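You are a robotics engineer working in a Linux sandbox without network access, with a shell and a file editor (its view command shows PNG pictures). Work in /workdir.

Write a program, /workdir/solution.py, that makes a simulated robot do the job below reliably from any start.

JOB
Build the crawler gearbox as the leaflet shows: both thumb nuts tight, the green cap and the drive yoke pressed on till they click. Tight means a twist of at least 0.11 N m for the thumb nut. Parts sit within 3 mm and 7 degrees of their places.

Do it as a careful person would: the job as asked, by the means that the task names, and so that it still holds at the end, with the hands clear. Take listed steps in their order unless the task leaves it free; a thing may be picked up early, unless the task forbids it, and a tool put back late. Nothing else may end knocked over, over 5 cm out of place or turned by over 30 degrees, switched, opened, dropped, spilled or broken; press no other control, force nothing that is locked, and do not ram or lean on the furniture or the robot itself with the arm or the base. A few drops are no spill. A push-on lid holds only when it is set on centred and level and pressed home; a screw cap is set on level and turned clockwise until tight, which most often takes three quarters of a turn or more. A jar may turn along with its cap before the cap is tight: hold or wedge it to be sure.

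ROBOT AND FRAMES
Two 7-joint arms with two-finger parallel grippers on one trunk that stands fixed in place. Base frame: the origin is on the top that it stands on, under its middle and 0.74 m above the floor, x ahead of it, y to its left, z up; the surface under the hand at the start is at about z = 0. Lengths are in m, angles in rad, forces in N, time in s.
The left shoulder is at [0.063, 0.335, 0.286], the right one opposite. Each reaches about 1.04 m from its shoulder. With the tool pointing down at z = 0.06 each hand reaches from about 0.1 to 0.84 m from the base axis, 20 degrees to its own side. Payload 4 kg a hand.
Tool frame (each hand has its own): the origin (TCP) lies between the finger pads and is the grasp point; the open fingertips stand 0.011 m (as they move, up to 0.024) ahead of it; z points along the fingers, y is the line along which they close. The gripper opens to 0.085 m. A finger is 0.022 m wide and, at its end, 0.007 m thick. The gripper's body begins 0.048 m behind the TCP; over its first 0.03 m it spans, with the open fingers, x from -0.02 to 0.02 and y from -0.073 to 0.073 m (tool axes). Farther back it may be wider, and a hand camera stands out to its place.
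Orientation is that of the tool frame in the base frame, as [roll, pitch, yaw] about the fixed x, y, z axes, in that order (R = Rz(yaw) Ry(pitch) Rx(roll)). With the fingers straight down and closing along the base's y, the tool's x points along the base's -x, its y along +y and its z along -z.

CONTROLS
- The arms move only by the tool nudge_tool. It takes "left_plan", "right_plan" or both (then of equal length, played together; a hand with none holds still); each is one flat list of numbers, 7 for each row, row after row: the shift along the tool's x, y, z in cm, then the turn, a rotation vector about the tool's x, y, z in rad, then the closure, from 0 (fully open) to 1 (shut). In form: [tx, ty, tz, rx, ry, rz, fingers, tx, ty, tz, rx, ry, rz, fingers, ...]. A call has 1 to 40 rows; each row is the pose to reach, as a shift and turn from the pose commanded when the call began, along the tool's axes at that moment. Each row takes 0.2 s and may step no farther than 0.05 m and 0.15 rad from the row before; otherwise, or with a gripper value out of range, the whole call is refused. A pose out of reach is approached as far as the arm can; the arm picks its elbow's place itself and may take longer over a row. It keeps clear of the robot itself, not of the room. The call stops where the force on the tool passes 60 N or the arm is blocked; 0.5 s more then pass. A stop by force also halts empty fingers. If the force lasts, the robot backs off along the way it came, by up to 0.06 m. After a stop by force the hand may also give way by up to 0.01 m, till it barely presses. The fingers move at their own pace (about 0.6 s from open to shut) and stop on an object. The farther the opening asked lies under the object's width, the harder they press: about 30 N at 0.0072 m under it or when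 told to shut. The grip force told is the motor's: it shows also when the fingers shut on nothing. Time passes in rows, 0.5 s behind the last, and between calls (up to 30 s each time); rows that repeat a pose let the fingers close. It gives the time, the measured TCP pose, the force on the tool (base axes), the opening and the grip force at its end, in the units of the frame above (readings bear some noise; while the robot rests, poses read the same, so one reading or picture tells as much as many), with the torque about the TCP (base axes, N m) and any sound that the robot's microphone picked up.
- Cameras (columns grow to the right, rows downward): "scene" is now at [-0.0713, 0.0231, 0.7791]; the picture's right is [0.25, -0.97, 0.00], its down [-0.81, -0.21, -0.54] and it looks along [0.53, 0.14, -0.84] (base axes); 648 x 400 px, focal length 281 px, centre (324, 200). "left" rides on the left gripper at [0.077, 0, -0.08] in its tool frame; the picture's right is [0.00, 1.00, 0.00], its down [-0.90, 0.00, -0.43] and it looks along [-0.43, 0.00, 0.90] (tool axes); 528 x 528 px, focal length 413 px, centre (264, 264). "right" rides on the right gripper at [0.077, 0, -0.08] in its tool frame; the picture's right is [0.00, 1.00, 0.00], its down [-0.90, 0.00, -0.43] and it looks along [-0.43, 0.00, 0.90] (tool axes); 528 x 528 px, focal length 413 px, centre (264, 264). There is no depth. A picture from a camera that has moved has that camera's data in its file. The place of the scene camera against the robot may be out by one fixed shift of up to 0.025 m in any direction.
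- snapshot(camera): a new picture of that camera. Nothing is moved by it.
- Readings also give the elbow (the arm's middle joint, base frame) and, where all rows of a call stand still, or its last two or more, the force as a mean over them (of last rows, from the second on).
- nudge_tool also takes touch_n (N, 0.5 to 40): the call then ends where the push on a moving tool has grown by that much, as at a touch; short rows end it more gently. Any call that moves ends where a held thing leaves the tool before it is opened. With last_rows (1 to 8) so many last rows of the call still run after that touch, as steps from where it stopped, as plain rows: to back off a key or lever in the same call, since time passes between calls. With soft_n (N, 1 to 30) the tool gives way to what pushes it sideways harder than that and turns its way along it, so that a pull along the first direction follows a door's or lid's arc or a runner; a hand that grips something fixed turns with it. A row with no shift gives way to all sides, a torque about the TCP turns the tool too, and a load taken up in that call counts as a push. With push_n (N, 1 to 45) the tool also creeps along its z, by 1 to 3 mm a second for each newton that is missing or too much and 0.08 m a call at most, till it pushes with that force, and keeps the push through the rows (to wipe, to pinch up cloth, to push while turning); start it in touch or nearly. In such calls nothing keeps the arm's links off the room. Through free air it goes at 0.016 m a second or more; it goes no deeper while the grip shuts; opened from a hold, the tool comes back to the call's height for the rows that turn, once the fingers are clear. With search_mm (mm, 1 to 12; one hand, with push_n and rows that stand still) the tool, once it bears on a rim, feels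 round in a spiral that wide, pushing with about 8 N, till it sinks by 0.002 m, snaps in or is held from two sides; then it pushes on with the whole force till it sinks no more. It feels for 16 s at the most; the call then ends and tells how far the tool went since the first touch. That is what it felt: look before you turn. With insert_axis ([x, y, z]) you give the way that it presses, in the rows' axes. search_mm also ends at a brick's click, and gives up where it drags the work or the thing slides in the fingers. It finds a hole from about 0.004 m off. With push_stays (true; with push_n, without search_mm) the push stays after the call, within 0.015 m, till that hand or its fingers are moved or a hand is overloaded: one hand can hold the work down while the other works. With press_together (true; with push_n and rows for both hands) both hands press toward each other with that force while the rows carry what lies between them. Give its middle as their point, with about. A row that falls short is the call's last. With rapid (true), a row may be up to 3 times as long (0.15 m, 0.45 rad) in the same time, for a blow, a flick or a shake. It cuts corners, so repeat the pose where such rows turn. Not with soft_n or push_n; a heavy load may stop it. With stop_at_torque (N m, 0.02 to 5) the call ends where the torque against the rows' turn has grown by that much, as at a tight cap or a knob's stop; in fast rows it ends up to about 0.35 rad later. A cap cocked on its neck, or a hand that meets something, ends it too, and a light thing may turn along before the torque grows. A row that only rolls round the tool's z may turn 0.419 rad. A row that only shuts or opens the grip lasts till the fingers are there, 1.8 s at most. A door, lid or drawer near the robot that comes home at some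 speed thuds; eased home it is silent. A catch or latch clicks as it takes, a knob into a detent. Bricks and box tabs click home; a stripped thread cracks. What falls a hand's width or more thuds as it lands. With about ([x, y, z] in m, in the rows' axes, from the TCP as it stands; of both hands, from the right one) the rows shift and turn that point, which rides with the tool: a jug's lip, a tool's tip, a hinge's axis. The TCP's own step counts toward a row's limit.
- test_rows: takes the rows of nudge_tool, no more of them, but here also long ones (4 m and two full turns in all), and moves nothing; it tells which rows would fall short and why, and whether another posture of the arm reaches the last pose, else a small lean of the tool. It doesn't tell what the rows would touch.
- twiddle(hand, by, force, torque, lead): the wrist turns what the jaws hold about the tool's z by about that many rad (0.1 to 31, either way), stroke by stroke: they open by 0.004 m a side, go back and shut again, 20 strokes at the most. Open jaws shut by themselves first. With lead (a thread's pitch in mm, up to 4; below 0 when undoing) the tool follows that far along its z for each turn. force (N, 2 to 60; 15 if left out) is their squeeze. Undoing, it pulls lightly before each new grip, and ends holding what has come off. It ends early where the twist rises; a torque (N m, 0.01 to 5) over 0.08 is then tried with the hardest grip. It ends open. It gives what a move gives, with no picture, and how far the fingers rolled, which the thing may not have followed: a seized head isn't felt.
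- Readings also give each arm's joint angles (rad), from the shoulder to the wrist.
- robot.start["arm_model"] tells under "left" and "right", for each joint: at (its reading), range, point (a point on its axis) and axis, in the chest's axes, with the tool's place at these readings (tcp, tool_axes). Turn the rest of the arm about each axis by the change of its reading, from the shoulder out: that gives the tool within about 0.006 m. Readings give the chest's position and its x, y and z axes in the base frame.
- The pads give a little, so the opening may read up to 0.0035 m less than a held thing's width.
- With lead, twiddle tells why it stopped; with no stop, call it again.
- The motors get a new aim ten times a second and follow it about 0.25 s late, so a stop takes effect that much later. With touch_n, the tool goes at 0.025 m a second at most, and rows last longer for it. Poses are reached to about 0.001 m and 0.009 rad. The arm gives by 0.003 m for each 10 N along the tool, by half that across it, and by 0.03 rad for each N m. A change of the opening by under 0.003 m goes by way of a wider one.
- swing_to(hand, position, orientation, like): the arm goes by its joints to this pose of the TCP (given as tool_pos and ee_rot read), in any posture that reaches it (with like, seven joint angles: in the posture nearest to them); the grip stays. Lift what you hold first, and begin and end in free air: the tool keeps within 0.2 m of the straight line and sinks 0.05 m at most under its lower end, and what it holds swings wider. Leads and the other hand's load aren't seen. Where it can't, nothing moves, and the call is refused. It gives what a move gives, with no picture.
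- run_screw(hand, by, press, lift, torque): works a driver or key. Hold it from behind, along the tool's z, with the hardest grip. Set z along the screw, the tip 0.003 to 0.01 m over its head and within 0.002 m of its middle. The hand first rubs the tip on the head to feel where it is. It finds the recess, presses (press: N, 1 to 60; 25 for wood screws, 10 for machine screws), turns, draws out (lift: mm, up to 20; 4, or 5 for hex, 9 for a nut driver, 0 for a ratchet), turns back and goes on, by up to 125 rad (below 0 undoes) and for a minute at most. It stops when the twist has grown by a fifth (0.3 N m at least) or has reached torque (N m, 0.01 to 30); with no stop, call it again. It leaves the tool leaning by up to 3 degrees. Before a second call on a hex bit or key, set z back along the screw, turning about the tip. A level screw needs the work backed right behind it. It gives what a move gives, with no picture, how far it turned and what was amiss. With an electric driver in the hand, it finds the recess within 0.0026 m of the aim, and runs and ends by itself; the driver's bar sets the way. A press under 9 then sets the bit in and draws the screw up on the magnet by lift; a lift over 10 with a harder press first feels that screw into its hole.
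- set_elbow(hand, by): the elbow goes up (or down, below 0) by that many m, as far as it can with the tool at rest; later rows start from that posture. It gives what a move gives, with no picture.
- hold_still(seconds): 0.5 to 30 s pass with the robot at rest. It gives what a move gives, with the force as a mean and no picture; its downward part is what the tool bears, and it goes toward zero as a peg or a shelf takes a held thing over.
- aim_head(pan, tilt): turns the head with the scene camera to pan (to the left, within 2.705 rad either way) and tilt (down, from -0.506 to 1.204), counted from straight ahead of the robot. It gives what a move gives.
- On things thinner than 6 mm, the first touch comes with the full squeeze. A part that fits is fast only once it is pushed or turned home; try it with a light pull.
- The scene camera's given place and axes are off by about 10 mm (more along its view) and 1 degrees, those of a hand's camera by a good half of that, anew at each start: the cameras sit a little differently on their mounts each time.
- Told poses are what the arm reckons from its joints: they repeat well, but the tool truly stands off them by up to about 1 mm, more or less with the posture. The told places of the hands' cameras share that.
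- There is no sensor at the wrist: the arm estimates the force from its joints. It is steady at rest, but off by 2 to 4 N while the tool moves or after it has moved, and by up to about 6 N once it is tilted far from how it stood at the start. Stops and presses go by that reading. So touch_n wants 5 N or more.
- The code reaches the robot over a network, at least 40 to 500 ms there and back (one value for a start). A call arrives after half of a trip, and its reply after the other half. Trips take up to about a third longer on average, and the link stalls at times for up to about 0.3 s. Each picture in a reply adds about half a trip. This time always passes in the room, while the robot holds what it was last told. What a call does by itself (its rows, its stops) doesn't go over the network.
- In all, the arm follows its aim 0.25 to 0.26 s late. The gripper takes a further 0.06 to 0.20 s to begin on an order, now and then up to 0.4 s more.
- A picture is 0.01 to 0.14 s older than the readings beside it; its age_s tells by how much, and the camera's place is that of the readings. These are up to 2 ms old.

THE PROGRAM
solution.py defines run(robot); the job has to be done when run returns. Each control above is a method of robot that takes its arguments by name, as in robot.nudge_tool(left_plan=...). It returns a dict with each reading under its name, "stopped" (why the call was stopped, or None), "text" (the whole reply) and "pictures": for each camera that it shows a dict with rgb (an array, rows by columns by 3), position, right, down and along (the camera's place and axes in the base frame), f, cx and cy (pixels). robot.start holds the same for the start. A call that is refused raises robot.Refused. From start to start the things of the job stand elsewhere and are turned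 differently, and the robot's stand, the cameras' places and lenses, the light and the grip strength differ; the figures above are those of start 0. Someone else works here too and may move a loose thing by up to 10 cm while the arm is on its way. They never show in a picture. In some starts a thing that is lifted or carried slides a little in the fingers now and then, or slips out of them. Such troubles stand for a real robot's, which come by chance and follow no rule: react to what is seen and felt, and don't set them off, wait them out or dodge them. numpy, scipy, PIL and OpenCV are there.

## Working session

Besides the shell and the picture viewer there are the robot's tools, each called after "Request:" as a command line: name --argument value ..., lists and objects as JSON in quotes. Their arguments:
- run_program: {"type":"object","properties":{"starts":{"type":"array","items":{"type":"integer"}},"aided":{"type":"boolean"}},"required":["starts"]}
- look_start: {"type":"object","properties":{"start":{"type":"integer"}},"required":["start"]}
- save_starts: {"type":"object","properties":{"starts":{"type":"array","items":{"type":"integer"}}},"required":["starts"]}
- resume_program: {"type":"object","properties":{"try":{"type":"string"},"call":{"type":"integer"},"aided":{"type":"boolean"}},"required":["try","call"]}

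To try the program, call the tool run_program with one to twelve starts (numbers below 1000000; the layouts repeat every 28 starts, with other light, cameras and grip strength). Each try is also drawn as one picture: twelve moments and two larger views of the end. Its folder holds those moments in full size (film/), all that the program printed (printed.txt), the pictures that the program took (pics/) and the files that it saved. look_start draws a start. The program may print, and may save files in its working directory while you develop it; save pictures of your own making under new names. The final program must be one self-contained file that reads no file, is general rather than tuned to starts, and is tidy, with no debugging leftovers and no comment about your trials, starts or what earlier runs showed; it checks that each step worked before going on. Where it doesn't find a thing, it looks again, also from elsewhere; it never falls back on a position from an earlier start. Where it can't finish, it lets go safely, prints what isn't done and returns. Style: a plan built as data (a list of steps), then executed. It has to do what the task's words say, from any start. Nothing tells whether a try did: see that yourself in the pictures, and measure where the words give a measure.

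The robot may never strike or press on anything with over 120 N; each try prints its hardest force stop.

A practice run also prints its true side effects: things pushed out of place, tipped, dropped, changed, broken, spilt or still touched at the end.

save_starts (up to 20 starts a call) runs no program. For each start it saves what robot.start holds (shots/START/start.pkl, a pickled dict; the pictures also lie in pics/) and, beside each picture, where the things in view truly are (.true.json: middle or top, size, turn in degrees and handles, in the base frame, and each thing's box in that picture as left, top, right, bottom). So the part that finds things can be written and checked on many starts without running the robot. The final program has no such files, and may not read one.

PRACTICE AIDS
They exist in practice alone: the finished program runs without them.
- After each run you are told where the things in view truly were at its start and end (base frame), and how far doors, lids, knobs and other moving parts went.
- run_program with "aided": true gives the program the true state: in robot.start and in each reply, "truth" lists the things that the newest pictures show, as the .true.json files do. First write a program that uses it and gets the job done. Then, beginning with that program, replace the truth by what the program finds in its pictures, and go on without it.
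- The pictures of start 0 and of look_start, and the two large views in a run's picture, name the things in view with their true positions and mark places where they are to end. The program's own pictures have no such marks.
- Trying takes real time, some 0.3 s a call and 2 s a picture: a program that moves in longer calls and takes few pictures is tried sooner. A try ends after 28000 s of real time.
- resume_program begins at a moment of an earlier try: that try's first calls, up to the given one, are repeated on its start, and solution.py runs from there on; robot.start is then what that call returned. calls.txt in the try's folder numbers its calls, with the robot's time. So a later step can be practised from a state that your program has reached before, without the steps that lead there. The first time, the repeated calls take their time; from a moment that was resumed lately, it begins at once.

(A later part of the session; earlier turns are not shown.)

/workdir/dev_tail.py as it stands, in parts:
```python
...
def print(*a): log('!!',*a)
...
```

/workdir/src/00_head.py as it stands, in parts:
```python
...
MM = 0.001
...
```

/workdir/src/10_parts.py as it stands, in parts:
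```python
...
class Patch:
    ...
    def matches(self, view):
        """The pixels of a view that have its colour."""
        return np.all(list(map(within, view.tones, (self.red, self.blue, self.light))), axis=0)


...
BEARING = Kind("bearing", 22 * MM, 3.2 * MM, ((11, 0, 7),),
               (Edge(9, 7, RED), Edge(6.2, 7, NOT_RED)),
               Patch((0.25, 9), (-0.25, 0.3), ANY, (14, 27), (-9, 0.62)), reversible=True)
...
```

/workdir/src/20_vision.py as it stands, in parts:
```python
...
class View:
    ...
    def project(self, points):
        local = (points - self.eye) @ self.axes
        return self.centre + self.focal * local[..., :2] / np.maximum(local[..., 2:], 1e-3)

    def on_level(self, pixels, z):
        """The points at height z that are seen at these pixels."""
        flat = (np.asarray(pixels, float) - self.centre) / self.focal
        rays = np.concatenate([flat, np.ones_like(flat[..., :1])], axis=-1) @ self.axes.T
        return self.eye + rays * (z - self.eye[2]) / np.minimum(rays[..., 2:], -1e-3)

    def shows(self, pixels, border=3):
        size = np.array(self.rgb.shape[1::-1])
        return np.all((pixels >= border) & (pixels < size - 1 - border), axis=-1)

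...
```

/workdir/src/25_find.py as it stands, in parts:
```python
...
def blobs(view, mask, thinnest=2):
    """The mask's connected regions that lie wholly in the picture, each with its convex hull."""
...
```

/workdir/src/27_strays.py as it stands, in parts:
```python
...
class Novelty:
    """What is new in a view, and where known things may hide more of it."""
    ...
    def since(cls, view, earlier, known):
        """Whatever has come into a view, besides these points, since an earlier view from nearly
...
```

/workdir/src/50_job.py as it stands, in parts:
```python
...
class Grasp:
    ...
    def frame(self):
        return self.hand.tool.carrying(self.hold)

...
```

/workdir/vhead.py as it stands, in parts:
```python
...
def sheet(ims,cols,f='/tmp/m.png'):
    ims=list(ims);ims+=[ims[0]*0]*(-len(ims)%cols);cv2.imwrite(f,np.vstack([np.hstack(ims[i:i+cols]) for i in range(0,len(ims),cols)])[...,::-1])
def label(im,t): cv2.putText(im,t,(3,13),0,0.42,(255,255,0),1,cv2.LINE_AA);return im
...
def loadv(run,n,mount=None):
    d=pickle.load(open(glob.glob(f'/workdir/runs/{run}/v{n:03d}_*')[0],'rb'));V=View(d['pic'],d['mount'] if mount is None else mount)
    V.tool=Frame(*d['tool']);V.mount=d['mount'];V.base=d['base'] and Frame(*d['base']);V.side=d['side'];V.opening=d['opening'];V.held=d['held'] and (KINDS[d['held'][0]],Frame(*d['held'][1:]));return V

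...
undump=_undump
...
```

```bash
cd /workdir; cat src/40_hand.py src/45_bench.py
```

```text
# ---------------------------------------------------------------------------
# The hands
# ---------------------------------------------------------------------------

FULL_OPENING = 0.0851
HALF_PAD = 11 * MM
UPPER_ARM, FOREARM, WRIST = 0.4208, 0.3143, 0.3095
GIVE = 0.3 * MM
OPEN_ZONE = np.array([[0.22, -0.17], [0.33, 0.17]])
ABOVE_PARTS, ROOM_TO_SWING, ABOVE_ALL = 0.12, 0.26, 0.40


@dataclass(frozen=True)
class Pose:
    """A pose of the tool: head is the way to its camera's side, toward which it may lean."""
    position: np.ndarray
    head: float
    lean: float = 0.0

    @cached_property
    def frame(self):
        return Frame(self.position, turned(self.head, self.lean) * (1, -1, -1))

    def moved(self, shift):
        return replace(self, position=self.position + shift)

    def back(self, distance):
        return self.moved(-distance * self.frame.axes[:, 2])

    def at_height(self, z):
        return self.moved((z - self.position[2]) * UP)

    @property
    def camera(self):
        return self.frame.at([0.077, 0, -0.08])

    @property
    def upright(self):
        return replace(self, lean=0.0)

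    @property
    def gate(self):
        """The nearest pose in the middle of the table, where the hand is free to turn."""
        return replace(self, position=np.append(np.clip(self.position[:2], *OPEN_ZONE), self.position[2]))


def fingertip_lead(opening):
    """How far the fingertips stand ahead of the TCP."""
    return np.interp(opening / MM, (0, 8, 17, 25, 34, 51, 68, 85), (24, 24.3, 24.4, 23.7, 23.1, 20.6, 16.8, 11)) * MM


def gripper_spheres(opening):
    """Spheres (x, y, z, radius) in the tool's frame that cover fingers, body, wrist and camera."""
    tip, half = fingertip_lead(opening) / MM, opening / 2 / MM
    spheres = [(x * side, (half + out) * finger, tip - back, radius)
               for finger in (-1, 1) for side in (-1, 1)
               for x, out, back, radius in ((2.5, 3.5, 3, 3.5), (7.5, 3.5, 3, 3.5), (6, 5, 12, 5), (5, 7, 23, 7),
                                            (6, 13, 37, 11), (6, 20, 54, 14), (4, 18, 74, 17))]
    spheres += [(0, 0, -z, radius) for z, radius in ((72, 24), (105, 42), (140, 46), (190, 48), (250, 48), (310, 55))]
    spheres += [(x, y, -95, 22) for x in (55, 80) for y in (-12, 12)]
    return np.array(spheres) * MM


def room(poses, opening, obstacles):
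    """The least distance between the gripper at any of these poses and the obstacles."""
    spheres = gripper_spheres(opening)
    centres = np.array([pose.frame.at(spheres[:, :3]) for pose in poses])
    return (obstacles.query(centres, distance_upper_bound=0.08)[0] - spheres[:, 3]).min()


def angle_about(axis, start, end):
    return np.arctan2(np.linalg.det([axis, start, end]), start @ end)


class Hand:
    """One arm with its gripper and camera. It keeps its own measure of where the base is."""

    def __init__(self, robot, side):
        self.robot, self.side, self.shoulder = robot, side, SHOULDERS[side]
        self.sign = 1 if side == "left" else -1
        self.mount, self.base, self.elbow_limit = np.zeros(6), None, 35 * MM
        self.closure, self.parked, self.stuck, self.clicked = 0.0, False, False, False
        self.read(robot.start)
        self.aim = self.pose

    def read(self, reply):
        axes = Rotation.from_euler("xyz", reply[self.side + "_ee_rot"]).as_matrix()
        self.tool = Frame(np.array(reply[self.side + "_tool_pos"], float), axes)
        self.pose = Pose(self.tool.origin, np.arctan2(axes[0, 1], -axes[1, 1]), np.arctan2(-axes[2, 0], -axes[2, 2]))
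        self.opening, self.angles = reply[self.side + "_opening"], reply[self.side + "_joint angles"]
        self.elbow = np.array(reply[self.side + "_elbow"], float)
        self.push = max(0.0, -axes[:, 2] @ reply[self.side + "_wrist_force"])
        self.clicked |= bool(re.search(r"heard:.*(snap|click)", reply["text"]))
        return reply

    @property
    def along_base(self):
        """The heading along the base at which this hand works with ease."""
        return nearest(self.base.yaw, np.pi, -self.sign * QUARTER)

    @property
    def elbow_drift(self):
        """How far the elbow has swung outward from where the plain posture has it."""
        wrist = self.tool.at(-WRIST * UP) - self.shoulder
        return self.sign * (self.elbow - self.shoulder) @ heading(bearing_of(wrist) + QUARTER)

    @property
    def elbow_room(self):
        """How far the elbow stands within the shoulder's line, beyond which there may be a wall."""
        return self.sign * (self.shoulder - self.elbow)[1]

    def joints(self, pose):
        """The arm's plain posture at a pose, with the elbow up. None where the pose is out of reach,
        or would take the arm across the head's post or farther outside the shoulder than its limit."""
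        x, _, along = pose.frame.axes.T
        wrist = pose.position - WRIST * along - self.shoulder
        span, azimuth = np.linalg.norm(wrist), bearing_of(wrist)
        across = -wrist[1] / self.shoulder[1]
        if (not 0.252 < span < 0.722 or apart(wrist, -2 * self.shoulder * LEFT) < 0.175
                or across > 1 and wrist[0] / across < -0.08):
            return None
        elbow = np.pi - np.arccos((UPPER_ARM ** 2 + FOREARM ** 2 - span ** 2) / (2 * UPPER_ARM * FOREARM))
        raised = np.arccos(wrist[2] / span) - np.arcsin(FOREARM * np.sin(elbow) / span)
        if max(self.sign * UPPER_ARM * np.sin(raised) * np.sin(azimuth), self.sign * wrist[1] + 0.03) > self.elbow_limit:
            return None
        _, hinge, forearm = turned(azimuth, raised + elbow).T
        wrist_hinge, bend = np.cross(forearm, along), np.arccos(forearm @ along)
        if abs(angle_about(forearm, hinge, wrist_hinge)) > 2.0:
            wrist_hinge, bend = -wrist_hinge, -bend
        twist, roll = angle_about(forearm, hinge, wrist_hinge), angle_about(along, np.cross(along, wrist_hinge), x)
        if abs(bend) > 2.0 or abs(roll) > 2.75:
            return None
        return [-self.sign * azimuth, raised, 0.0, elbow, self.sign * twist, bend, self.sign * roll]

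    def at_ease(self, pose):
        """Whether a pose lies well within the limits of the elbow and the wrist."""
        posture = self.joints(pose)
        return posture is not None and posture[3] < 2.3 and abs(posture[6]) < 2.5

    def line(self, start, end, step):
        """Poses on the straight way from start to end, turned so that the wrist does not wind up."""
        first, last = (bearing_of(pose.position - self.shoulder) for pose in (start, end))
        turn = wrap(end.head - last) - wrap(start.head - first) + wrap(last - first)
        if abs(wrap(turn)) < 0.1:
            turn = wrap(turn)
        count = np.ceil(max(np.linalg.norm(end.position - start.position) / step,
                            np.hypot(turn, end.lean - start.lean) / 0.13, 1))
        return [Pose(start.position + (end.position - start.position) * share, start.head + turn * share,
                     start.lean + (end.lean - start.lean) * share) for share in np.arange(1, count + 1) / count]

    def way(self, waypoints, step=0.03):
        return [pose for start, end in zip(waypoints, waypoints[1:]) for pose in self.line(start, end, step)]

    def route(self, start, end, opening, obstacles):
        """The waypoints of the simplest free way above the parts, or None. Where it must, the hand
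        comes upright first, and goes by the middle of the table."""
        def ways_out(pose):
            pose = pose.at_height(max(high if high < ROOM_TO_SWING else low, ABOVE_PARTS))
            return ([pose], [pose, pose.upright], [pose, pose.upright, pose.upright.gate],
                    [pose, pose.gate, pose.upright.gate], [pose, self.middle_for(pose)])

        low, high = sorted((start.position[2], end.position[2]))
        margin = min(15 * MM, room([start, end], opening, obstacles) - 2 * MM)
        for out, back in sorted(itertools.product(ways_out(start), ways_out(end)), key=lambda pair: sum(map(len, pair))):
            waypoints = out + back[::-1] + [end]
            way = self.way([start] + waypoints)[2:]
            if all(map(self.joints, way)) and room(way, opening, obstacles) > margin:
                return waypoints
        return None

    def middle_for(self, pose):
        """An easy pose in the middle of the table from which to make for this one."""
        return replace(pose.upright.moved(AHEAD).gate, head=-self.sign * QUARTER)

    def gets_to(self, pose, opening, obstacles):
        return bool(self.joints(pose) and self.route(self.middle_for(pose), pose, opening, obstacles))

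    def rows(self, poses):
        rows = []
        for pose in poses:
            step = self.aim.frame.relative(pose.frame)
            rows += [*(step.origin * 100), *Rotation.from_matrix(step.axes).as_rotvec(), self.closure]
        return {self.side + "_plan": [float(value) for value in rows]}

    def play(self, poses, **options):
        """Run through the poses in one call; tells why it ended before the last, if it did."""
        reply = self.read(self.robot.nudge_tool(**self.rows(poses), **options))
        short = np.linalg.norm(self.pose.position - poses[-1].position) > 8 * MM
        ended = reply["stopped"] or ("out of reach" if short else None)
        if "push_n" in options:
            self.aim = self.pose.back(-GIVE * self.push)
        else:
            self.aim = self.pose if ended else poses[-1]
        return ended

    def glide(self, *waypoints, step=0.03):
        """Go through free air by straight lines, in stretches that are short where the elbow has little room."""
        way = self.way((self.aim,) + waypoints, step)
        while way:
            if abs(self.elbow_drift) > 0.125 or self.elbow_drift > max(0.02, self.elbow_room):
                self.tuck_elbow()
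            count = int(np.clip(2 + self.elbow_room / 0.02, 2, 10))
            stretch, way = way[:count], way[count:]
            if ended := self.play(stretch + stretch[-1:]):
                self.stuck = ended == "out of reach"
                raise Trouble(f"the {self.side} hand did not get there: {ended}")

    def tuck_elbow(self):
        posture = self.joints(self.aim)
        if posture and min(posture[5], self.angles[5]) > 0.3 and np.abs(np.subtract(posture, self.angles)).max() < 0.9:
            self.swing(self.aim)
        else:
            self.read(self.robot.set_elbow(hand=self.side, by=0.2))

    def rise(self, direction, z):
        """Draw away from the parts, slowly at first, till the TCP is at least this high."""
        if self.aim.position[2] < z:
            self.glide(self.aim.moved(0.02 * direction), step=0.01)
            self.glide(self.aim.moved(max(0.0, z - self.aim.position[2]) / direction[2] * direction))

    def swing(self, pose):
        """Go by the joints, which ends exactly at the pose and in the plain posture; where the arm
        finds no such way, by rows."""
        like = self.joints(pose)
        if like is None:
            raise Trouble(f"out of the {self.side} hand's reach")
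        angles = Rotation.from_matrix(pose.frame.axes).as_euler("xyz")
        try:
            ended = self.read(self.robot.swing_to(hand=self.side, position=pose.position.tolist(),
                                                  orientation=angles.tolist(), like=list(map(float, like))))["stopped"]
            self.aim = self.pose if ended else pose
        except self.robot.Refused:
            ended = self.play(self.line(self.aim, pose, 0.04))
        if ended:
            raise Trouble(f"the {self.side} hand did not get there: {ended}")

    def travel(self, pose, obstacles):
        """Go to a pose above the things on the table. Only a far leaning hand is left as it comes."""
        waypoints = None if self.parked or self.stuck else self.route(self.aim, pose, self.opening, obstacles)
        if waypoints is None:
            self.play(self.line(self.aim, self.aim.at_height(max(self.aim.position[2], ROOM_TO_SWING)), 0.02))
            self.swing(self.middle_for(pose).at_height(ABOVE_ALL))
            self.parked = self.stuck = False
            waypoints = self.route(self.aim, pose, self.opening, obstacles)
        if waypoints is None:
            raise Trouble(f"there is no free way for the {self.side} hand")
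        self.glide(*waypoints)
        if pose.lean > -0.35:
            self.straighten(pose)

    def straighten(self, pose):
        """Swing into the plain posture; where the arm is far from it, high above the table."""
        if np.abs(np.subtract(self.joints(pose), self.angles)).max() > 0.9 and pose.position[2] < ROOM_TO_SWING:
            high = pose.at_height(ROOM_TO_SWING)
            self.glide(high)
            self.swing(high)
            self.glide(pose)
        self.swing(pose)

    def park(self, obstacles):
        if not self.parked:
            if self.aim.position[2] < ROOM_TO_SWING:
                self.travel(self.middle_for(self.aim).at_height(max(self.aim.position[2], ABOVE_PARTS)), obstacles)
            self.glide(self.aim.at_height(max(ABOVE_ALL, self.aim.position[2])))
            self.swing(Pose(np.array([0.5, 0.33 * self.sign, 0.6]), 0.0, -0.6))
            self.parked = True

    def feel(self, pose, step=2.5 * MM):
        """Go slowly toward a pose, till a touch ends the way; tells how much of it is left."""
        start, way = self.aim, pose.position - self.aim.position
        if self.play(self.line(start, pose, step) + [pose], touch_n=6.0):
            self.aim = start.moved(way * ((self.pose.position - start.position) @ way) / (way @ way))
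        return np.linalg.norm(pose.position - self.aim.position)

    def grip(self, opening):
        self.closure = float(np.clip(1 - opening / FULL_OPENING, 0, 1))
        self.play([self.aim] * 3)

    def twiddle(self, angle, torque):
        """Turn a nut on its thread; tells whether it stopped at the torque, and how far it rolled."""
        reply = self.read(self.robot.twiddle(hand=self.side, by=angle, lead=1.0, torque=torque))
        self.aim, self.closure = self.pose, float(np.clip(1 - self.opening / FULL_OPENING, 0, 1))
        return "torque asked for" in (reply["stopped"] or ""), abs(reply["fingers rolled"])

    def look(self):
        self.play([self.aim] * 2)
        return View(self.robot.snapshot(camera=self.side)["pictures"][self.side], self.mount)


# ---------------------------------------------------------------------------
# Looking over the table
# ---------------------------------------------------------------------------

SURVEY = ((0.34, 0.12, 1.57), (0.34, 0.30, -1.57), (0.22, 0.22, 0.0), (0.20, 0.02, -0.3))


class Bench:
    """The two hands, of which one works at a time, and what their cameras have seen."""

    def __init__(self, robot):
        self.hands = [Hand(robot, "left"), Hand(robot, "right")]
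        self.hand = self.hands[0]
        self.table = Table()
        self.asides, self.overviews = itertools.cycle((0.0, 0.018, -0.015, -0.005, 0.01)), {}
        self.inspector, self.earlier, self.earlier_loose = None, [], None

    def use(self, hand):
        for other in self.hands:
            if other is not hand:
                other.park(self.table.obstacles())
        self.hand = hand

    def go(self, pose):
        self.hand.travel(pose, self.table.obstacles())

    def look_from(self, pose):
        self.go(pose)
        return self.hand.look()

    def look_around(self, hand, aside):
        """Views of this hand's half of the table; with another aside, from a little elsewhere."""
        self.use(hand)
        hand.park(self.table.obstacles())
        hand.grip(FULL_OPENING)
        poses = [Pose(np.array([x, (y + aside) * hand.sign, 0.33]), (head + 8 * aside) * hand.sign)
                 for x, y, head in SURVEY]
        views = [self.look_from(poses[0])]
        for pose in poses[1:]:
            hand.glide(pose)
            views.append(hand.look())
        return views

    def survey(self):
        """Calibrate the cameras, list the parts, map the obstacles and look at the empty base."""
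        views, aside = [], next(self.asides)
        for hand in self.hands:
            own = self.look_around(hand, aside)
            if hand.base is None:
                self.calibrate(views + own)
                for view in own:
                    view.set_mount(hand.mount)
            self.overviews[hand] = aside, own
            views += own
        rack = find_rack(views)
        self.table.loose = find_shafts(views, rack)
        for view in views:
            self.table.note(view)
        if not self.table.listed(BRIDGE):
            raise Trouble("the bridge is not seen")
        self.table.map_out(views, self.hand.base, rack)
        for hand in self.hands:
            hand.elbow_limit = max(hand.elbow_limit, max(hand.sign * (self.table.edges - hand.shoulder[1])) - 0.07)
        self.remember(self.inspect(self.hand))

    def look_again(self):
        """Bring the list of loose parts up to date with new views of the whole table."""
        aside = next(self.asides)
        for hand in self.hands:
            for view in self.look_around(hand, aside):
                self.table.note(view)

    def calibrate(self, survey):
        hand, base = self.hand, first_of(map(find_base, survey))
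        if base is None:
            raise Trouble("the gearbox's base is not seen")
        sightings, outward = [], bearing_of(base.origin - hand.shoulder)
        for head in outward + hand.sign * np.array([2.4, 0.8, -0.8, -2.4]):
            view = self.look_from(Pose(base.origin * (1, 1, 0) + 0.18 * UP + 0.04 * heading(head), head))
            seen = find_base(view)
            sightings += screw_sightings(view, seen) if seen else []
        hand.mount, base = calibrate(sightings, base)
        along = nearest(base.yaw, np.pi, outward)
        for x, z, head in ((STUDS[0], 0.12, along), (STUDS[1], 0.12, along), (0, 0.085, along),
                           (0, 0.085, outward + hand.sign * 2.4)):
            sightings += screw_sightings(self.look_from(Pose(base.at([x, 0, z]), head)), base)
        hand.mount, hand.base = calibrate(sightings, base)

    def inspect(self, hand):
        """Views of the gearbox from both sides, always from the same places."""
        self.use(hand)
        hand.grip(FULL_OPENING)
        return [self.look_from(Pose(hand.base.at(0.14 * UP) - 0.02 * heading(head), head))
                for head in hand.along_base + np.array([-1.4, 1.4])]

    def remember(self, views):
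        """Keep views of the gearbox as it should be, to tell later what has fallen onto it."""
        self.inspector, self.earlier = self.hand, views
        self.earlier_loose = np.concatenate([self.table.clutter] + [part.outline for part in self.table.loose])

    def vantages(self, hand, place):
        """Poses from which a hand can look at a place closely, from up to three sides."""
        obstacles = self.table.obstacles()

        def free(pose):
            return (hand.at_ease(pose) and room([pose], FULL_OPENING, obstacles) > 12 * MM
                    and hand.gets_to(pose, FULL_OPENING, obstacles))

        choices = list(itertools.product((0.115, 0.17), (0.15, -0.2, 0.45), (0.0, 0.4, -0.4, 0.8, -0.8)))
        sides = [[Pose(place, side + aside, lean).back(distance) for distance, lean, aside in choices]
                 for side in bearing_of(place - hand.shoulder) + np.array([-2.0, 0.0, 2.0])]
        found = list(filter(None, (first_of(filter(free, poses)) for poses in sides)))
        if len(found) == 1:
            others = (pose for poses in sides for pose in poses if apart(pose.camera, found[0].camera) > 0.06)
            found += itertools.islice(filter(free, others), 1)
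        return found

    def leads(self, kind, near, changes):
        """Places where a missing part may lie: what has changed on and around the gearbox, the
        place where it was last, and what has changed on the rest of the table."""
        def nearest_of(novelties):
            places = filter(self.table.covers, places_of(kind, novelties))
            return sorted(places, key=lambda place: apart(place, near))[:4]

        yield from nearest_of(changes)
        yield np.append(near[:2], 12 * MM)
        known = np.concatenate([part.outline for part in self.table.loose + self.table.built + self.table.rests])
        for hand in sorted(self.hands, key=lambda hand: -hand.sign * near[1]):
            aside, earlier = self.overviews[hand]
            views = self.look_around(hand, aside)
            yield from nearest_of([Novelty.since(view, old, known) for view, old in zip(views, earlier)])

    def seek(self, kind, near):
        """Find a part that has fallen or was moved, on the gearbox or on the table, and list it."""
        changes = [Novelty.since(view, earlier, self.earlier_loose)
                   for view, earlier in zip(self.inspect(self.inspector), self.earlier)]
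        examined = []
        for place in self.leads(kind, near, changes):
            if all(np.linalg.norm(place - other) > 12 * MM for other in examined):
                examined.append(place)
                if part := self.examine(kind, place, changes):
                    self.table.loose.append(part)
                    return

    def examine(self, kind, place, changes):
        """Look closely at a place; gives the part of this kind that lies there, or None."""
        options = [(hand, self.vantages(hand, place)) for hand in self.hands]
        hand, poses = max(options, key=lambda option: (len(option[1]), option[0] is self.inspector))
        self.use(hand)
        hand.grip(FULL_OPENING)
        views, changes = [self.look_from(pose) for pose in poses], changes * (hand is self.inspector)
        known = self.table.points() if kind is BRIDGE else self.table.points_not_blue()
        novelties = [Novelty.besides(view, known, blue_too=kind is not BRIDGE) for view in views] + changes
        novelties = list(filter(None, (novelty.around(kind, place) for novelty in novelties)))
        return find_stray(kind, novelties, views, self.table.points())
```

```bash
cd /workdir; cat dev_tail.py | head -120; ls runs/032_start14 | head -30; grep -n "STEP" runs/032_start14/log.txt | head -5
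```

```text
# ---- dev tail ----
import os as _os, traceback as _tb, time as _time
np.set_printoptions(precision=1, suppress=True, linewidth=200)
_S={'n':0,'calls':0,'tag':'init','job':None,'drop':None}
def log(*a):
    with open('log.txt','a') as f: _print(*a,file=f)
_print=print;Hand.stuck=False
def print(*a): log('!!',*a)
class _Robot:
    def __init__(s,r): s._r=r;s.start=r.start;s.Refused=r.Refused
    def __getattr__(s,name):
        f=getattr(s._r,name)
        def g(**k):
            _S['calls']+=1;r=f(**k)
            if r.get('clock',0)>4400: raise RuntimeError('dev time limit')
            if 'clock' in r and name!='snapshot':
                _S['last']=r;gr=_S['job'].grasp
                if gr and gr.holds and r[gr.hand.side+'_opening']<gr.hand.opening-0.002: log('  LOST #%d'%_S['calls'],name,'from',gr.frame.origin*1000,'to',np.array(r[gr.hand.side+'_tool_pos'])*1000,r[gr.hand.side+'_opening'])
            if name=='set_elbow': h=[h for h in _S['job'].bench.hands if h.side==k['hand']][0];log(' ELBOW',h.side,'%.0f'%(h.elbow_drift*1000),h.pose.position*1000,'h%.2f l%.2f'%(h.pose.head,h.pose.lean),h.elbow*1000,np.array(r[h.side+'_elbow'])*1000)
            if 'left_elbow' in r and r['left_elbow'][1]>0.376 and _S['calls']>8: log(' ELBOW left %d'%(r['left_elbow'][1]*1000),'#%d'%_S['calls'],name,np.array(r['left_tool_pos'])*1000,r['left_joint angles'])
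            side=k.get('hand') or ('left' if 'left_plan' in k else 'right')
            opt={a:b for a,b in k.items() if a not in('left_plan','right_plan','hand','position','orientation','like','camera')}
            extra=[l for l in r['text'].split('\n') if not any(l.startswith(p) for p in('left_','right_','left joints','right joints','clock','chest','head pan','stops so far'))]
            if name!='snapshot' and (extra or 'push_n' in opt):
                log('  #%d'%_S['calls'],name,opt,'t%.0f'%r['clock'],np.array(r[side+'_tool_pos'])*1000,'F',r[side+'_wrist_force'],'M',r[side+'_moment'],'w%.1f'%(r[side+'_opening']*1000),' | '.join(extra).replace('the force on the tool changed by as much as was asked; the commanded pose now lies on the row\'s line, as far along as the tool got','TOUCH').replace('; the commanded pose is now the measured one','').replace('the right tool ','').replace('the left tool ','').replace(' (right hand)','').replace(' (left hand)','')[:420])
            return r
        return g
_look=Hand.look
def look(s):
    v=_look(s);_S['n']+=1;j=_S['job'];g=j.grasp if j else None
    _pk.dump(dict(pic=_pic(v),mount=s.mount,side=s.side,tool=(s.tool.origin,s.tool.axes),base=s.base and (s.base.origin,s.base.axes),opening=s.opening,held=g and (g.part.kind.name,g.hold.origin,g.hold.axes)),open('v%03d_%s.pkl'%(_S['n'],_S['tag']),'wb'))
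    return v
Hand.look=look
_play=Hand.play
def play(s,poses,**o):
    g=_S['job'].grasp
    if _S['drop'] is not None and g and s.closure==1 and not o and g.seen is not None and poses[0] is not s.aim:
        k=_S['drop'];_S['drop']-=len(poses)
        if _S['drop']<0 and k<37:
            _S['drop']=None;ps=poses[:k+2];rows=s.rows(ps);key=list(rows)[0];a=np.array(rows[key]).reshape(-1,7);a[k:,6]=max(0,1-(s.opening+.012)/FULL_OPENING)
            a=np.concatenate([a,a[-1:],a[-1:]])[:40];r=s.read(s.robot.nudge_tool(**{key:a.ravel().tolist()}));s.aim=s.pose if r['stopped'] else ps[-1]
            log('  DROP',g.part.kind.name,g.frame.origin*1000);_play(s,[s.aim]*4);return 'test'
    return _play(s,poses,**o)
Hand.play=play
def _wrapm(cls,name,after,before=None):
    f=getattr(cls,name)
    def g(s,*a,**k):
        if before: before(s,*a)
        r=f(s,*a,**k);after(s,r,*a);return r
    setattr(cls,name,g)
_tilt=lambda F:np.arccos(np.clip(F.axes[2,2],-1,1))
_wrapm(Bench,'calibrate',lambda s,r,*a:log('cal',s.hand.side,s.hand.mount*1000,s.hand.base.origin*1000,round(s.hand.base.yaw,4)))
_wrapm(Bench,'survey',lambda s,r:log('survey',len(s.table.loose),{k:n for k in _KINDS if (n:=[np.round(p.frame.origin[:2]*1000).astype(int).tolist() for p in s.table.loose if p.kind.name==k]) is not None and len(n)!=sum(st.kind.name==k for st in PLAN)}))
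_wrapm(Bench,'seek',lambda s,r,*a:None,lambda s,k,p:log(' seek',k.name,p*1000,'v%d'%_S['n']))
_wrapm(Bench,'examine',lambda s,r,k,p,c:log(' examined v%d'%_S['n'],p*1000,r and '%s tilt %.2f yaw %.2f astray %d'%(r.middle*1000,_tilt(r.frame),wrap(r.frame.yaw),r.astray)))
_ex=Bench.examine
def _examine(s,k,p,c):
    n=_S['n'];r=_ex(s,k,p,c);_dump(dict(kind=k,place=p,changes=c,earlier=s.earlier,el=s.earlier_loose.astype(np.float32),first=n+1,last=_S['n'],points=s.table.points().astype(np.float32),part=r,same=s.hand is s.inspector),'ex%03d.pkl'%_S['n']);return r
Bench.examine=_examine
_wrapm(Job,'choose_approach',lambda s,r,p:log(' approach',p.kind.name,p.frame.origin*1000,r.hand.side,'head %.2f lean %.2f'%(wrap(r.head),r.lean),'turn %.2f slack %.0f'%(r.turn,(r.opening-r.width)*1000)+' END'*int(r.endwise)+(' aside%.0f'%(r.aside*1000) if r.aside else ''),'call',_S['calls']))
_wrapm(Job,'locate',lambda s,r,p,a:log(' located v%d'%_S['n'],p.frame.origin*1000,'yaw %.3f'%p.frame.yaw,'shares %.2f %.2f'%tuple(s.shares)))
_wrapm(Job,'set_down',lambda s,r:log(' set_down',s.tried[-1][1].position*1000,'head %.2f lean %.2f'%(wrap(s.tried[-1][1].head),s.tried[-1][1].lean)))
_wrapm(Grasp,'watch',lambda s,r:log(' watch v%d'%_S['n'],'slide %.2f'%((s.hold.origin[2]-_S['hz'])*1000),'w%.1f'%(s.hand.opening*1000)),lambda s:_S.update(hz=s.hold.origin[2]))
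_wrapm(Job,'accept',lambda s,r,*a:log(' check v%d dz %.1f share %.2f'%(_S['n'],find_seated.last[0]*1000,find_seated.last[1]),r,'col %.2f'%find_seated.last[2]))
def _felt(s,r,*a,**k):
    g=_S['job'].grasp
    if g: log('   foot',s.base.local(g.frame.origin)*1000,'left %.1f'%(r*1000))
_wrapm(Hand,'feel',_felt)
_wrapm(Job,'sweep',lambda s,r,p:log(' !! swept to',p.middle*1000,s.tried[-1][0].side if s.tried else '','call',_S['calls']))
_fp=find_prongs
def find_prongs(views,frame):
    F=_fp(views,frame)
    if _S.get('skew'): F=Frame(F.origin,turned(F.yaw+_S.pop('skew')))
    log(' prongs %.2f'%F.yaw);return F
def zoo(job,rng):
    kinds=[YOKE,CAP,NUT,NUT,SPACER,[LONG_SHAFT,OUTPUT_SHAFT,SHORT_SHAFT][rng.integers(3)]];rng.shuffle(kinds);rest=[BEARING,SPACER,SMALL_GEAR,NUT,IDLER_GEAR,SPUR_GEAR,SHORT_SHAFT,LARGE_GEAR,BEARING];rng.shuffle(rest)
    for i,kind in enumerate(kinds+rest):
        if _S['last']['clock']>3000: break
        _dump((job,i,_S['calls'],_S['n']),'state%02d.pkl'%i);_S['tag']='%02d'%i;log('STEP',i,kind.name,'call',_S['calls'])
        def get():
            job.take(job.choose_part(kind))
            if not job.grasp.approach.direct: job.set_down();return False
            job.lift();return True
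        def drop():
            if not job.grasp and not get(): return False
            g=job.grasp;h=g.hand;ob=job.table.obstacles();close=rng.random()<.5
            for _ in range(400):
                p=np.array([rng.uniform(.12,.42),rng.uniform(-.25,.25),0]);d=ob.query(p+.01*UP)[0]
                pose=Pose(ZERO,h.aim.head+rng.uniform(-1,1),rng.uniform(.55,.75));pose=pose.moved(p+(.03+kind.reach)*UP-pose.frame.carrying(g.hold).at(kind.height/2*UP));up=pose.moved(.07*UP)
                if (.005<d<.025 if close else d>.04) and h.at_ease(pose) and h.at_ease(up) and room([pose,up],.08,ob)>.01 and ob.query(pose.frame.carrying(g.hold).at(kind.skin))[0].min()>.008 and h.route(h.aim,up,h.opening,ob): break
            job.bench.go(up);h.glide(pose);log('  DROP',kind.name,g.frame.origin*1000);h.grip(kind.width+.015);job.recover();return True
        if not job.persist(kind.name,drop): log('FAILED get',kind.name);continue
        if job.persist(kind.name,get): log('GOT',kind.name,'v%d'%_S['n']);job.persist('put',lambda:job.recover() or True)
        else: log('FAILED',kind.name);job.persist('put',lambda:job.recover() or True);job.lost_at=None
    log('END zoo call',_S['calls'])
def run(robot):
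    robot=_Robot(robot);job=_S['job']=Job(robot);first=0
    try:
        if RESUME:
            job,first,_S['calls'],_S['n']=_undump(RESUME,robot);_S['job']=job
        elif not job.persist('survey',job.prepare): return
        rng=np.random.default_rng(int(abs(job.bench.hands[0].mount[0])*1e7)+SEED)
        if rng.random()<globals().get('ZOO',0): zoo(job,rng);job.persist('withdraw',job.withdraw);return
        if globals().get('SKEW'): _S['skew']=rng.uniform(.3,1.5)*rng.choice([-1,1])
        for i,step in list(enumerate(PLAN))[first:LAST]:
            _dump((job,i,_S['calls'],_S['n']),'state%02d.pkl'%i);_S['tag']='%02d'%i;log('STEP',i,step.name,'call',_S['calls'])
            _S['drop']=int(rng.integers(2,30)) if rng.random()<DROP(i,step) else None
            if not job.persist(step.name,partial(job.attempt,step)): log('FAILED',step.name);break
        else: _dump((job,LAST,_S['calls'],_S['n']),'state%02d.pkl'%LAST);log('END call',_S['calls'])
        _S['drop']=None;job.persist('withdraw',job.withdraw)
    except Exception:
        log(_tb.format_exc()[-700:]);_print(_tb.format_exc()[-100:])
        for h in job.bench.hands: log(h.side,h.pose.position*1000,round(h.pose.head,2),round(h.pose.lean,2),_S['last'][h.side+'_joint angles'])
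calls.txt
ex050.pkl
ex103.pkl
ex153.pkl
ex176.pkl
ex199.pkl
ex222.pkl
ex245.pkl
ex268.pkl
ex291.pkl
film
film.png
log.txt
pics
printed.txt
solution.py
state00.pkl
state01.pkl
state02.pkl
state03.pkl
state04.pkl
state05.pkl
state06.pkl
state07.pkl
state08.pkl
state09.pkl
state10.pkl
state11.pkl
state12.pkl
state13.pkl
4:STEP 0 first lower bearing call 209
11:STEP 1 middle lower bearing call 248
19:STEP 2 output lower bearing call 287
40:STEP 3 long shaft call 516
47:STEP 4 short shaft call 555
```

```bash
cd /workdir; awk '/^STEP 2 /,/^STEP 4 /' runs/032_start14/log.txt | cut -c1-230; echo ......; awk '/^STEP 14 /,0' runs/032_start14/log.txt | cut -c1-200 | head -40
```

```text
STEP 2 output lower bearing call 287
 approach bearing [209.1 247.8   0. ] right head 0.00 lean 0.25 turn 0.00 slack 12 call 287
 located v40 [208.3 248.3   0. ] yaw 0.000 shares 1.00 1.00
   foot [-217.5  -47.4   -0.5] left 0.0
 set_down [228.7 225.   26.8] head 0.00 lean 0.25
 approach bearing [229.9 225.1   0. ] right head 1.57 lean 0.00 turn 0.00 slack 12 call 310
 located v42 [230.3 224.5   0. ] yaw 0.000 shares 0.84 0.95
 watch v43 slide 0.00 w21.2
  LOST #328 nudge_tool from [229.9 224.4  88.6] to [244.7 152.2 120.1] 0.0
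  #328 nudge_tool {} t515 [244.7 152.2 120.1] F [-0.9, 0.3, -0.2] M [-0.16, -0.22, 0.14] w0.0 heard: thud | stopped in row 5: the held thing left the tool
!! output lower bearing: the right hand did not get there: stopped in row 5 (right hand): the held thing left the tool; the commanded pose is now the measured one
 check v45 dz -0.4 share 0.18 False col 0.00
 seek bearing [244.2 152.8  96.5] v45
 examined v50 [244.2 152.8  12. ] None
 approach bearing [319.5 254.8   0. ] right head 1.57 lean 0.00 turn 0.00 slack 12 call 473
 located v60 [319.3 254.5   0. ] yaw 0.000 shares 0.74 0.99
 watch v61 slide 0.00 w21.6
 watch v62 slide 0.00 w21.6
  #501 nudge_tool {'touch_n': 6.0} t779 [277.4 -30.1  45. ] F [1.2, -0.1, 0.1] M [-0.17, 0.0, 0.16] w21.6 stopped in row 7: TOUCH
   foot [37.6 -0.3 18.1] left 3.9
 check v64 dz 0.2 share 0.89 True col 0.64
STEP 3 long shaft call 516
 approach long shaft [439.1  81.    6. ] right head 1.57 lean 0.00 turn 0.00 slack 12 call 516
 located v66 [439.4  81.    6. ] yaw 0.000 shares 0.58 0.84
 watch v67 slide 0.00 w7.9
 watch v68 slide 0.00 w7.9
   foot [-37.6  -0.1   7.9] left 0.0
 check v70 dz 0.6 share 0.64 True col 0.87
STEP 4 short shaft call 555
......
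STEP 14 output upper bearing call 1096
 seek bearing [276.2   7.1   0. ] v148
 examined v153 [276.2   7.1  12. ] None
!! output upper bearing: no bearing is in sight
 check v163 dz -1.5 share 0.22 False col 0.00
 seek bearing [277.6   7.7  -0. ] v171
 examined v176 [277.6   7.7  12. ] None
!! output upper bearing: no bearing is in sight
 check v186 dz -1.8 share 0.26 False col 0.00
 seek bearing [277.6   7.7  -0. ] v194
 examined v199 [277.6   7.7  12. ] None
!! output upper bearing: no bearing is in sight
 check v209 dz -1.9 share 0.21 False col 0.00
 seek bearing [277.6   7.7  -0. ] v217
 examined v222 [277.6   7.7  12. ] None
!! output upper bearing: no bearing is in sight
 check v232 dz -1.2 share 0.17 False col 0.00
 seek bearing [277.6   7.7  -0. ] v240
 examined v245 [277.6   7.7  12. ] None
!! output upper bearing: no bearing is in sight
 check v255 dz -1.5 share 0.19 False col 0.00
 seek bearing [277.6   7.7  -0. ] v263
 examined v268 [277.6   7.7  12. ] None
!! output upper bearing: no bearing is in sight
 check v278 dz -1.5 share 0.22 False col 0.00
 seek bearing [277.6   7.7  -0. ] v286
 examined v291 [277.6   7.7  12. ] None
!! output upper bearing: no bearing is in sight
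 check v301 dz -1.1 share 0.20 False col 0.00
 1243, in straighten
    self.swing(pose)
    ~~~~~~~~~~^^^^^^
  File "solution.py", line 1214, in swing
    ended = self.read(self.robot.swing_to(hand=self.side, position=pose.position.tolist(),
                      ~~~~~~~~~~~~~~~~~~~^^^^^^^^^^^^^^^^^^^^^^^^^^^^^^^^^^^^^^^^^^^^^^^^^
                                          orientation=angles.tolist(), like=list(map(float, like))))["stopped"]
                                          ^^^^^^^^^^^^^^^^^^^^^^^^^^^^^^^^^^^^^^^^^^^^^^^^^^^^^^^^^
  File "solution.py", line 1978, in g
    if r.get('clock',0)>4400: raise RuntimeError('dev time limit')
                              ^^^^^^^^^^^^^^^^^^^^^^^^^^^^^^^^^^^^
```

```bash
cd /workdir; cat vhead.py; cat pk_state.py; cat exv.py; ls runs/032_start14 | grep -c "^v"; ls runs/032_start14/v15*; ls runs/032_start14/v0[01]*
```

```text
import glob,pickle,json,sys
for _f in sorted(glob.glob('/workdir/src/[0-8]*.py')): exec(compile(open(_f).read(),_f,'exec'))
from dataclasses import replace
np.set_printoptions(precision=2,suppress=True,linewidth=160)
def draw(V,edges,F,half=None,size=380,dots=True):
    c=V.project(F.at(np.mean([[e.x,e.y,e.z] for e in edges],0)*MM));half=half or int(max(e.radius+abs(e.x) for e in edges)*MM*1.5*413/np.linalg.norm(V.eye-F.origin)+18);k=size/(2*half)
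    M=np.array([[k,0,size/2-k*c[0]],[0,k,size/2-k*c[1]]]);im=cv2.warpAffine(V.rgb,M,(size,size),flags=cv2.INTER_CUBIC)
    im=np.clip(255*(im/255.)**0.75,0,255).astype(np.uint8)
    for e in edges if dots else ():
        p=trace(e,F.local(V.eye))[0];p=p[:,p.shape[1]//2]
        for u in V.project(F.at(p)): cv2.circle(im,tuple(np.rint((u-c)*k+size/2).astype(int).tolist()),1 if size>250 else 0,(0,255,255),-1)
    return np.ascontiguousarray(im[::-1,::-1])
def sheet(ims,cols,f='/tmp/m.png'):
    ims=list(ims);ims+=[ims[0]*0]*(-len(ims)%cols);cv2.imwrite(f,np.vstack([np.hstack(ims[i:i+cols]) for i in range(0,len(ims),cols)])[...,::-1])
def label(im,t): cv2.putText(im,t,(3,13),0,0.42,(255,255,0),1,cv2.LINE_AA);return im
KINDS={s.kind.name:s.kind for s in PLAN}
def loadv(run,n,mount=None):
    d=pickle.load(open(glob.glob(f'/workdir/runs/{run}/v{n:03d}_*')[0],'rb'));V=View(d['pic'],d['mount'] if mount is None else mount)
    V.tool=Frame(*d['tool']);V.mount=d['mount'];V.base=d['base'] and Frame(*d['base']);V.side=d['side'];V.opening=d['opening'];V.held=d['held'] and (KINDS[d['held'][0]],Frame(*d['held'][1:]));return V

exec(open("/workdir/pk_state.py").read())
undump=_undump
Hand.elbow_limit=0.035
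Table.plate=np.zeros((0,3))
import pickle as _pk
_KINDS={k.name:k for k in [s.kind for s in PLAN]}
def _pic(v): return dict(rgb=v.rgb,f=v.focal,cx=v.centre[0]+.5,cy=v.centre[1]+.5,position=v.told.origin,right=v.told.axes[:,0],down=v.told.axes[:,1],along=v.told.axes[:,2])
def _dump(o,f):
    class P(_pk.Pickler):
        def persistent_id(s,o):
            if isinstance(o,Kind): return ('kind',o.name)
            if isinstance(o,View): return ('view',_pic(o),o.eye,o.axes)
            if type(o).__name__=='_Robot' or (isinstance(o,type) and o.__name__=='Refused'): return ('robot',isinstance(o,type))
            if isinstance(o,type) and globals().get(o.__name__) is o: return ('cls',o.__name__)
    with open(f,'wb') as h: P(h).dump(o)
def _undump(f,robot=None):
    class U(_pk.Unpickler):
        def persistent_load(s,p):
            if p[0]=='kind': return _KINDS[p[1]]
            if p[0]=='view': v=View(p[1],np.zeros(6));v.eye,v.axes=p[2:];return v
            if p[0]=='robot': return robot and (robot.Refused if p[1] else robot)
            return globals()[p[1]]
    return U(open(f,'rb')).load()
from vhead import *
def exload(run,n):
    d=undump(f'/workdir/runs/{run}/ex{n:03d}.pkl');d['views']=[loadv(run,i) for i in range(d['first'],d['last']+1)]
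    d['changes']=[Novelty.since(c.view,e,d.get('el',np.zeros((1,3)))) for c,e in zip(d['changes'],d['earlier'])];d['close']=[Novelty.besides(v,d['points']) for v in d['views']];return d
def tile(N,kind,place,part,size=150,half=None):
    V=N.view;c=V.project(part.middle if part else place);half=half or (kind.reach*1.6+.004)*V.focal/np.linalg.norm(V.eye-place);k=size/(2*half)
    M=np.array([[k,0,size/2-k*c[0]],[0,k,size/2-k*c[1]]]);im=cv2.warpAffine(V.rgb,M,(size,size),flags=cv2.INTER_CUBIC);im=np.clip(255*(im/255.)**0.7,0,255).astype(np.uint8)
    for m,col in ((N.hidden,(0,0,0)),(N.region,(255,0,255))):
        cv2.drawContours(im,cv2.findContours((cv2.warpAffine(m.astype(np.float32),M,(size,size))>.5).astype(np.uint8),cv2.RETR_LIST,cv2.CHAIN_APPROX_NONE)[0],-1,col,1)
    if part:
        for h in kind.hulls: cv2.polylines(im,[cv2.convexHull(((V.project(part.frame.at(h))-c)*k+size/2).astype(np.int32))],True,(0,255,255),1)
        cv2.circle(im,tuple(((V.project(part.frame.at(kind.height*UP))-c)*k+size/2).astype(int).tolist()),3,(255,255,0),-1)
    return im
if __name__=='__main__':
    ims=[]
    for a in sys.argv[1:]:
        r,n=a.split(':');d=exload(r,int(n));L=(d['close']+d['changes'])[:5]
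        ims+=[label(tile(N,d['kind'],d['place'],d['part']),a[-7:] if not i else '') for i,N in enumerate(L)]+[np.zeros((150,150,3),np.uint8)]*(5-len(L))
    sheet(ims,5)
301
runs/032_start14/v150_14.pkl
runs/032_start14/v151_14.pkl
runs/032_start14/v152_14.pkl
runs/032_start14/v153_14.pkl
runs/032_start14/v154_14.pkl
runs/032_start14/v155_14.pkl
runs/032_start14/v156_14.pkl
runs/032_start14/v157_14.pkl
runs/032_start14/v158_14.pkl
runs/032_start14/v159_14.pkl
runs/032_start14/v001_init.pkl
runs/032_start14/v002_init.pkl
runs/032_start14/v003_init.pkl
runs/032_start14/v004_init.pkl
runs/032_start14/v005_init.pkl
runs/032_start14/v006_init.pkl
runs/032_start14/v007_init.pkl
runs/032_start14/v008_init.pkl
runs/032_start14/v009_init.pkl
runs/032_start14/v010_init.pkl
runs/032_start14/v011_init.pkl
runs/032_start14/v012_init.pkl
runs/032_start14/v013_init.pkl
runs/032_start14/v014_init.pkl
runs/032_start14/v015_init.pkl
runs/032_start14/v016_init.pkl
runs/032_start14/v017_init.pkl
runs/032_start14/v018_init.pkl
runs/032_start14/v019_init.pkl
```

```bash
cd /workdir; cat > t46.py <<'E'
from vhead import *
run='032_start14'
job,i,c,n=undump(f'runs/{run}/state14.pkl')
B=job.bench
p=np.array([.312,.232,.011])
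print([(q.kind.name,(q.frame.origin[:2]*1000).round()) for q in B.table.loose])
ims=[]
for n in range(154,172):
    V=loadv(run,n);u=V.project(p)
    if V.shows(u):
        print(n,V.side,V.eye,u)
        c=u;half=45;size=200;k=size/2/half
        M=np.array([[k,0,size/2-k*c[0]],[0,k,size/2-k*c[1]]]);im=cv2.warpAffine(V.rgb,M,(size,size),flags=cv2.INTER_CUBIC)
        hand=[h for h in B.hands if h.side==V.side][0]
        olds=[o for o in B.overviews[hand][1] if np.linalg.norm(o.eye-V.eye)<.01]
        if olds:
            known=np.concatenate([part.outline for part in B.table.loose+B.table.built+B.table.rests])
            N=Novelty.since(V,olds[0],known)
            im0=cv2.warpAffine(olds[0].rgb,M,(size,size),flags=cv2.INTER_CUBIC)
            im2=im.copy()
            cv2.drawContours(im2,cv2.findContours((cv2.warpAffine(N.region.astype(np.float32),M,(size,size))>.5).astype(np.uint8),cv2.RETR_LIST,cv2.CHAIN_APPROX_NONE)[0],-1,(255,0,255),1)
            ims+=[label(im0,'old'),label(im,str(n)),im2]
            col=BEARING.patch.matches(V)
            for region,hull in blobs(V,N.region,3):
                m=hull.mean(0)
                if np.linalg.norm(m-u)<40:
                    pixel=(V.on_level(m,20*MM)-V.eye)@V.axes[:,2]/V.focal
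                    print('   piece',m,region.sum()*pixel**2*1e6,col[region].mean())
sheet(ims,6)
E
python3 t46.py
```

```text
[('spur gear', array([ 265., -276.])), ('thumb nut', array([137.,  44.])), ('drive yoke', array([453., -91.])), ('thumb nut', array([219.,  80.])), ('green cap', array([ 564., -279.]))]
154 left [0.34 0.2  0.41] [230.56  20.07]
   piece [231.46  17.85] 114.00292781796215 0.0
155 left [0.34 0.22 0.41] [294.84  79.8 ]
   piece [296.6  80.6] 81.08766532549251 0.0
156 left [0.3  0.22 0.41] [248.29  47.27]
   piece [247.    48.67] 99.79551231479776 0.0
158 right [ 0.33 -0.2   0.41] [280.88 421.87]
164 left [0.35 0.18 0.41] [209.73   4.66]
165 left [0.33 0.21 0.41] [285.09  95.36]
166 left [0.29 0.19 0.41] [217.76  52.42]
168 right [ 0.34 -0.19  0.41] [249.99 413.76]
```

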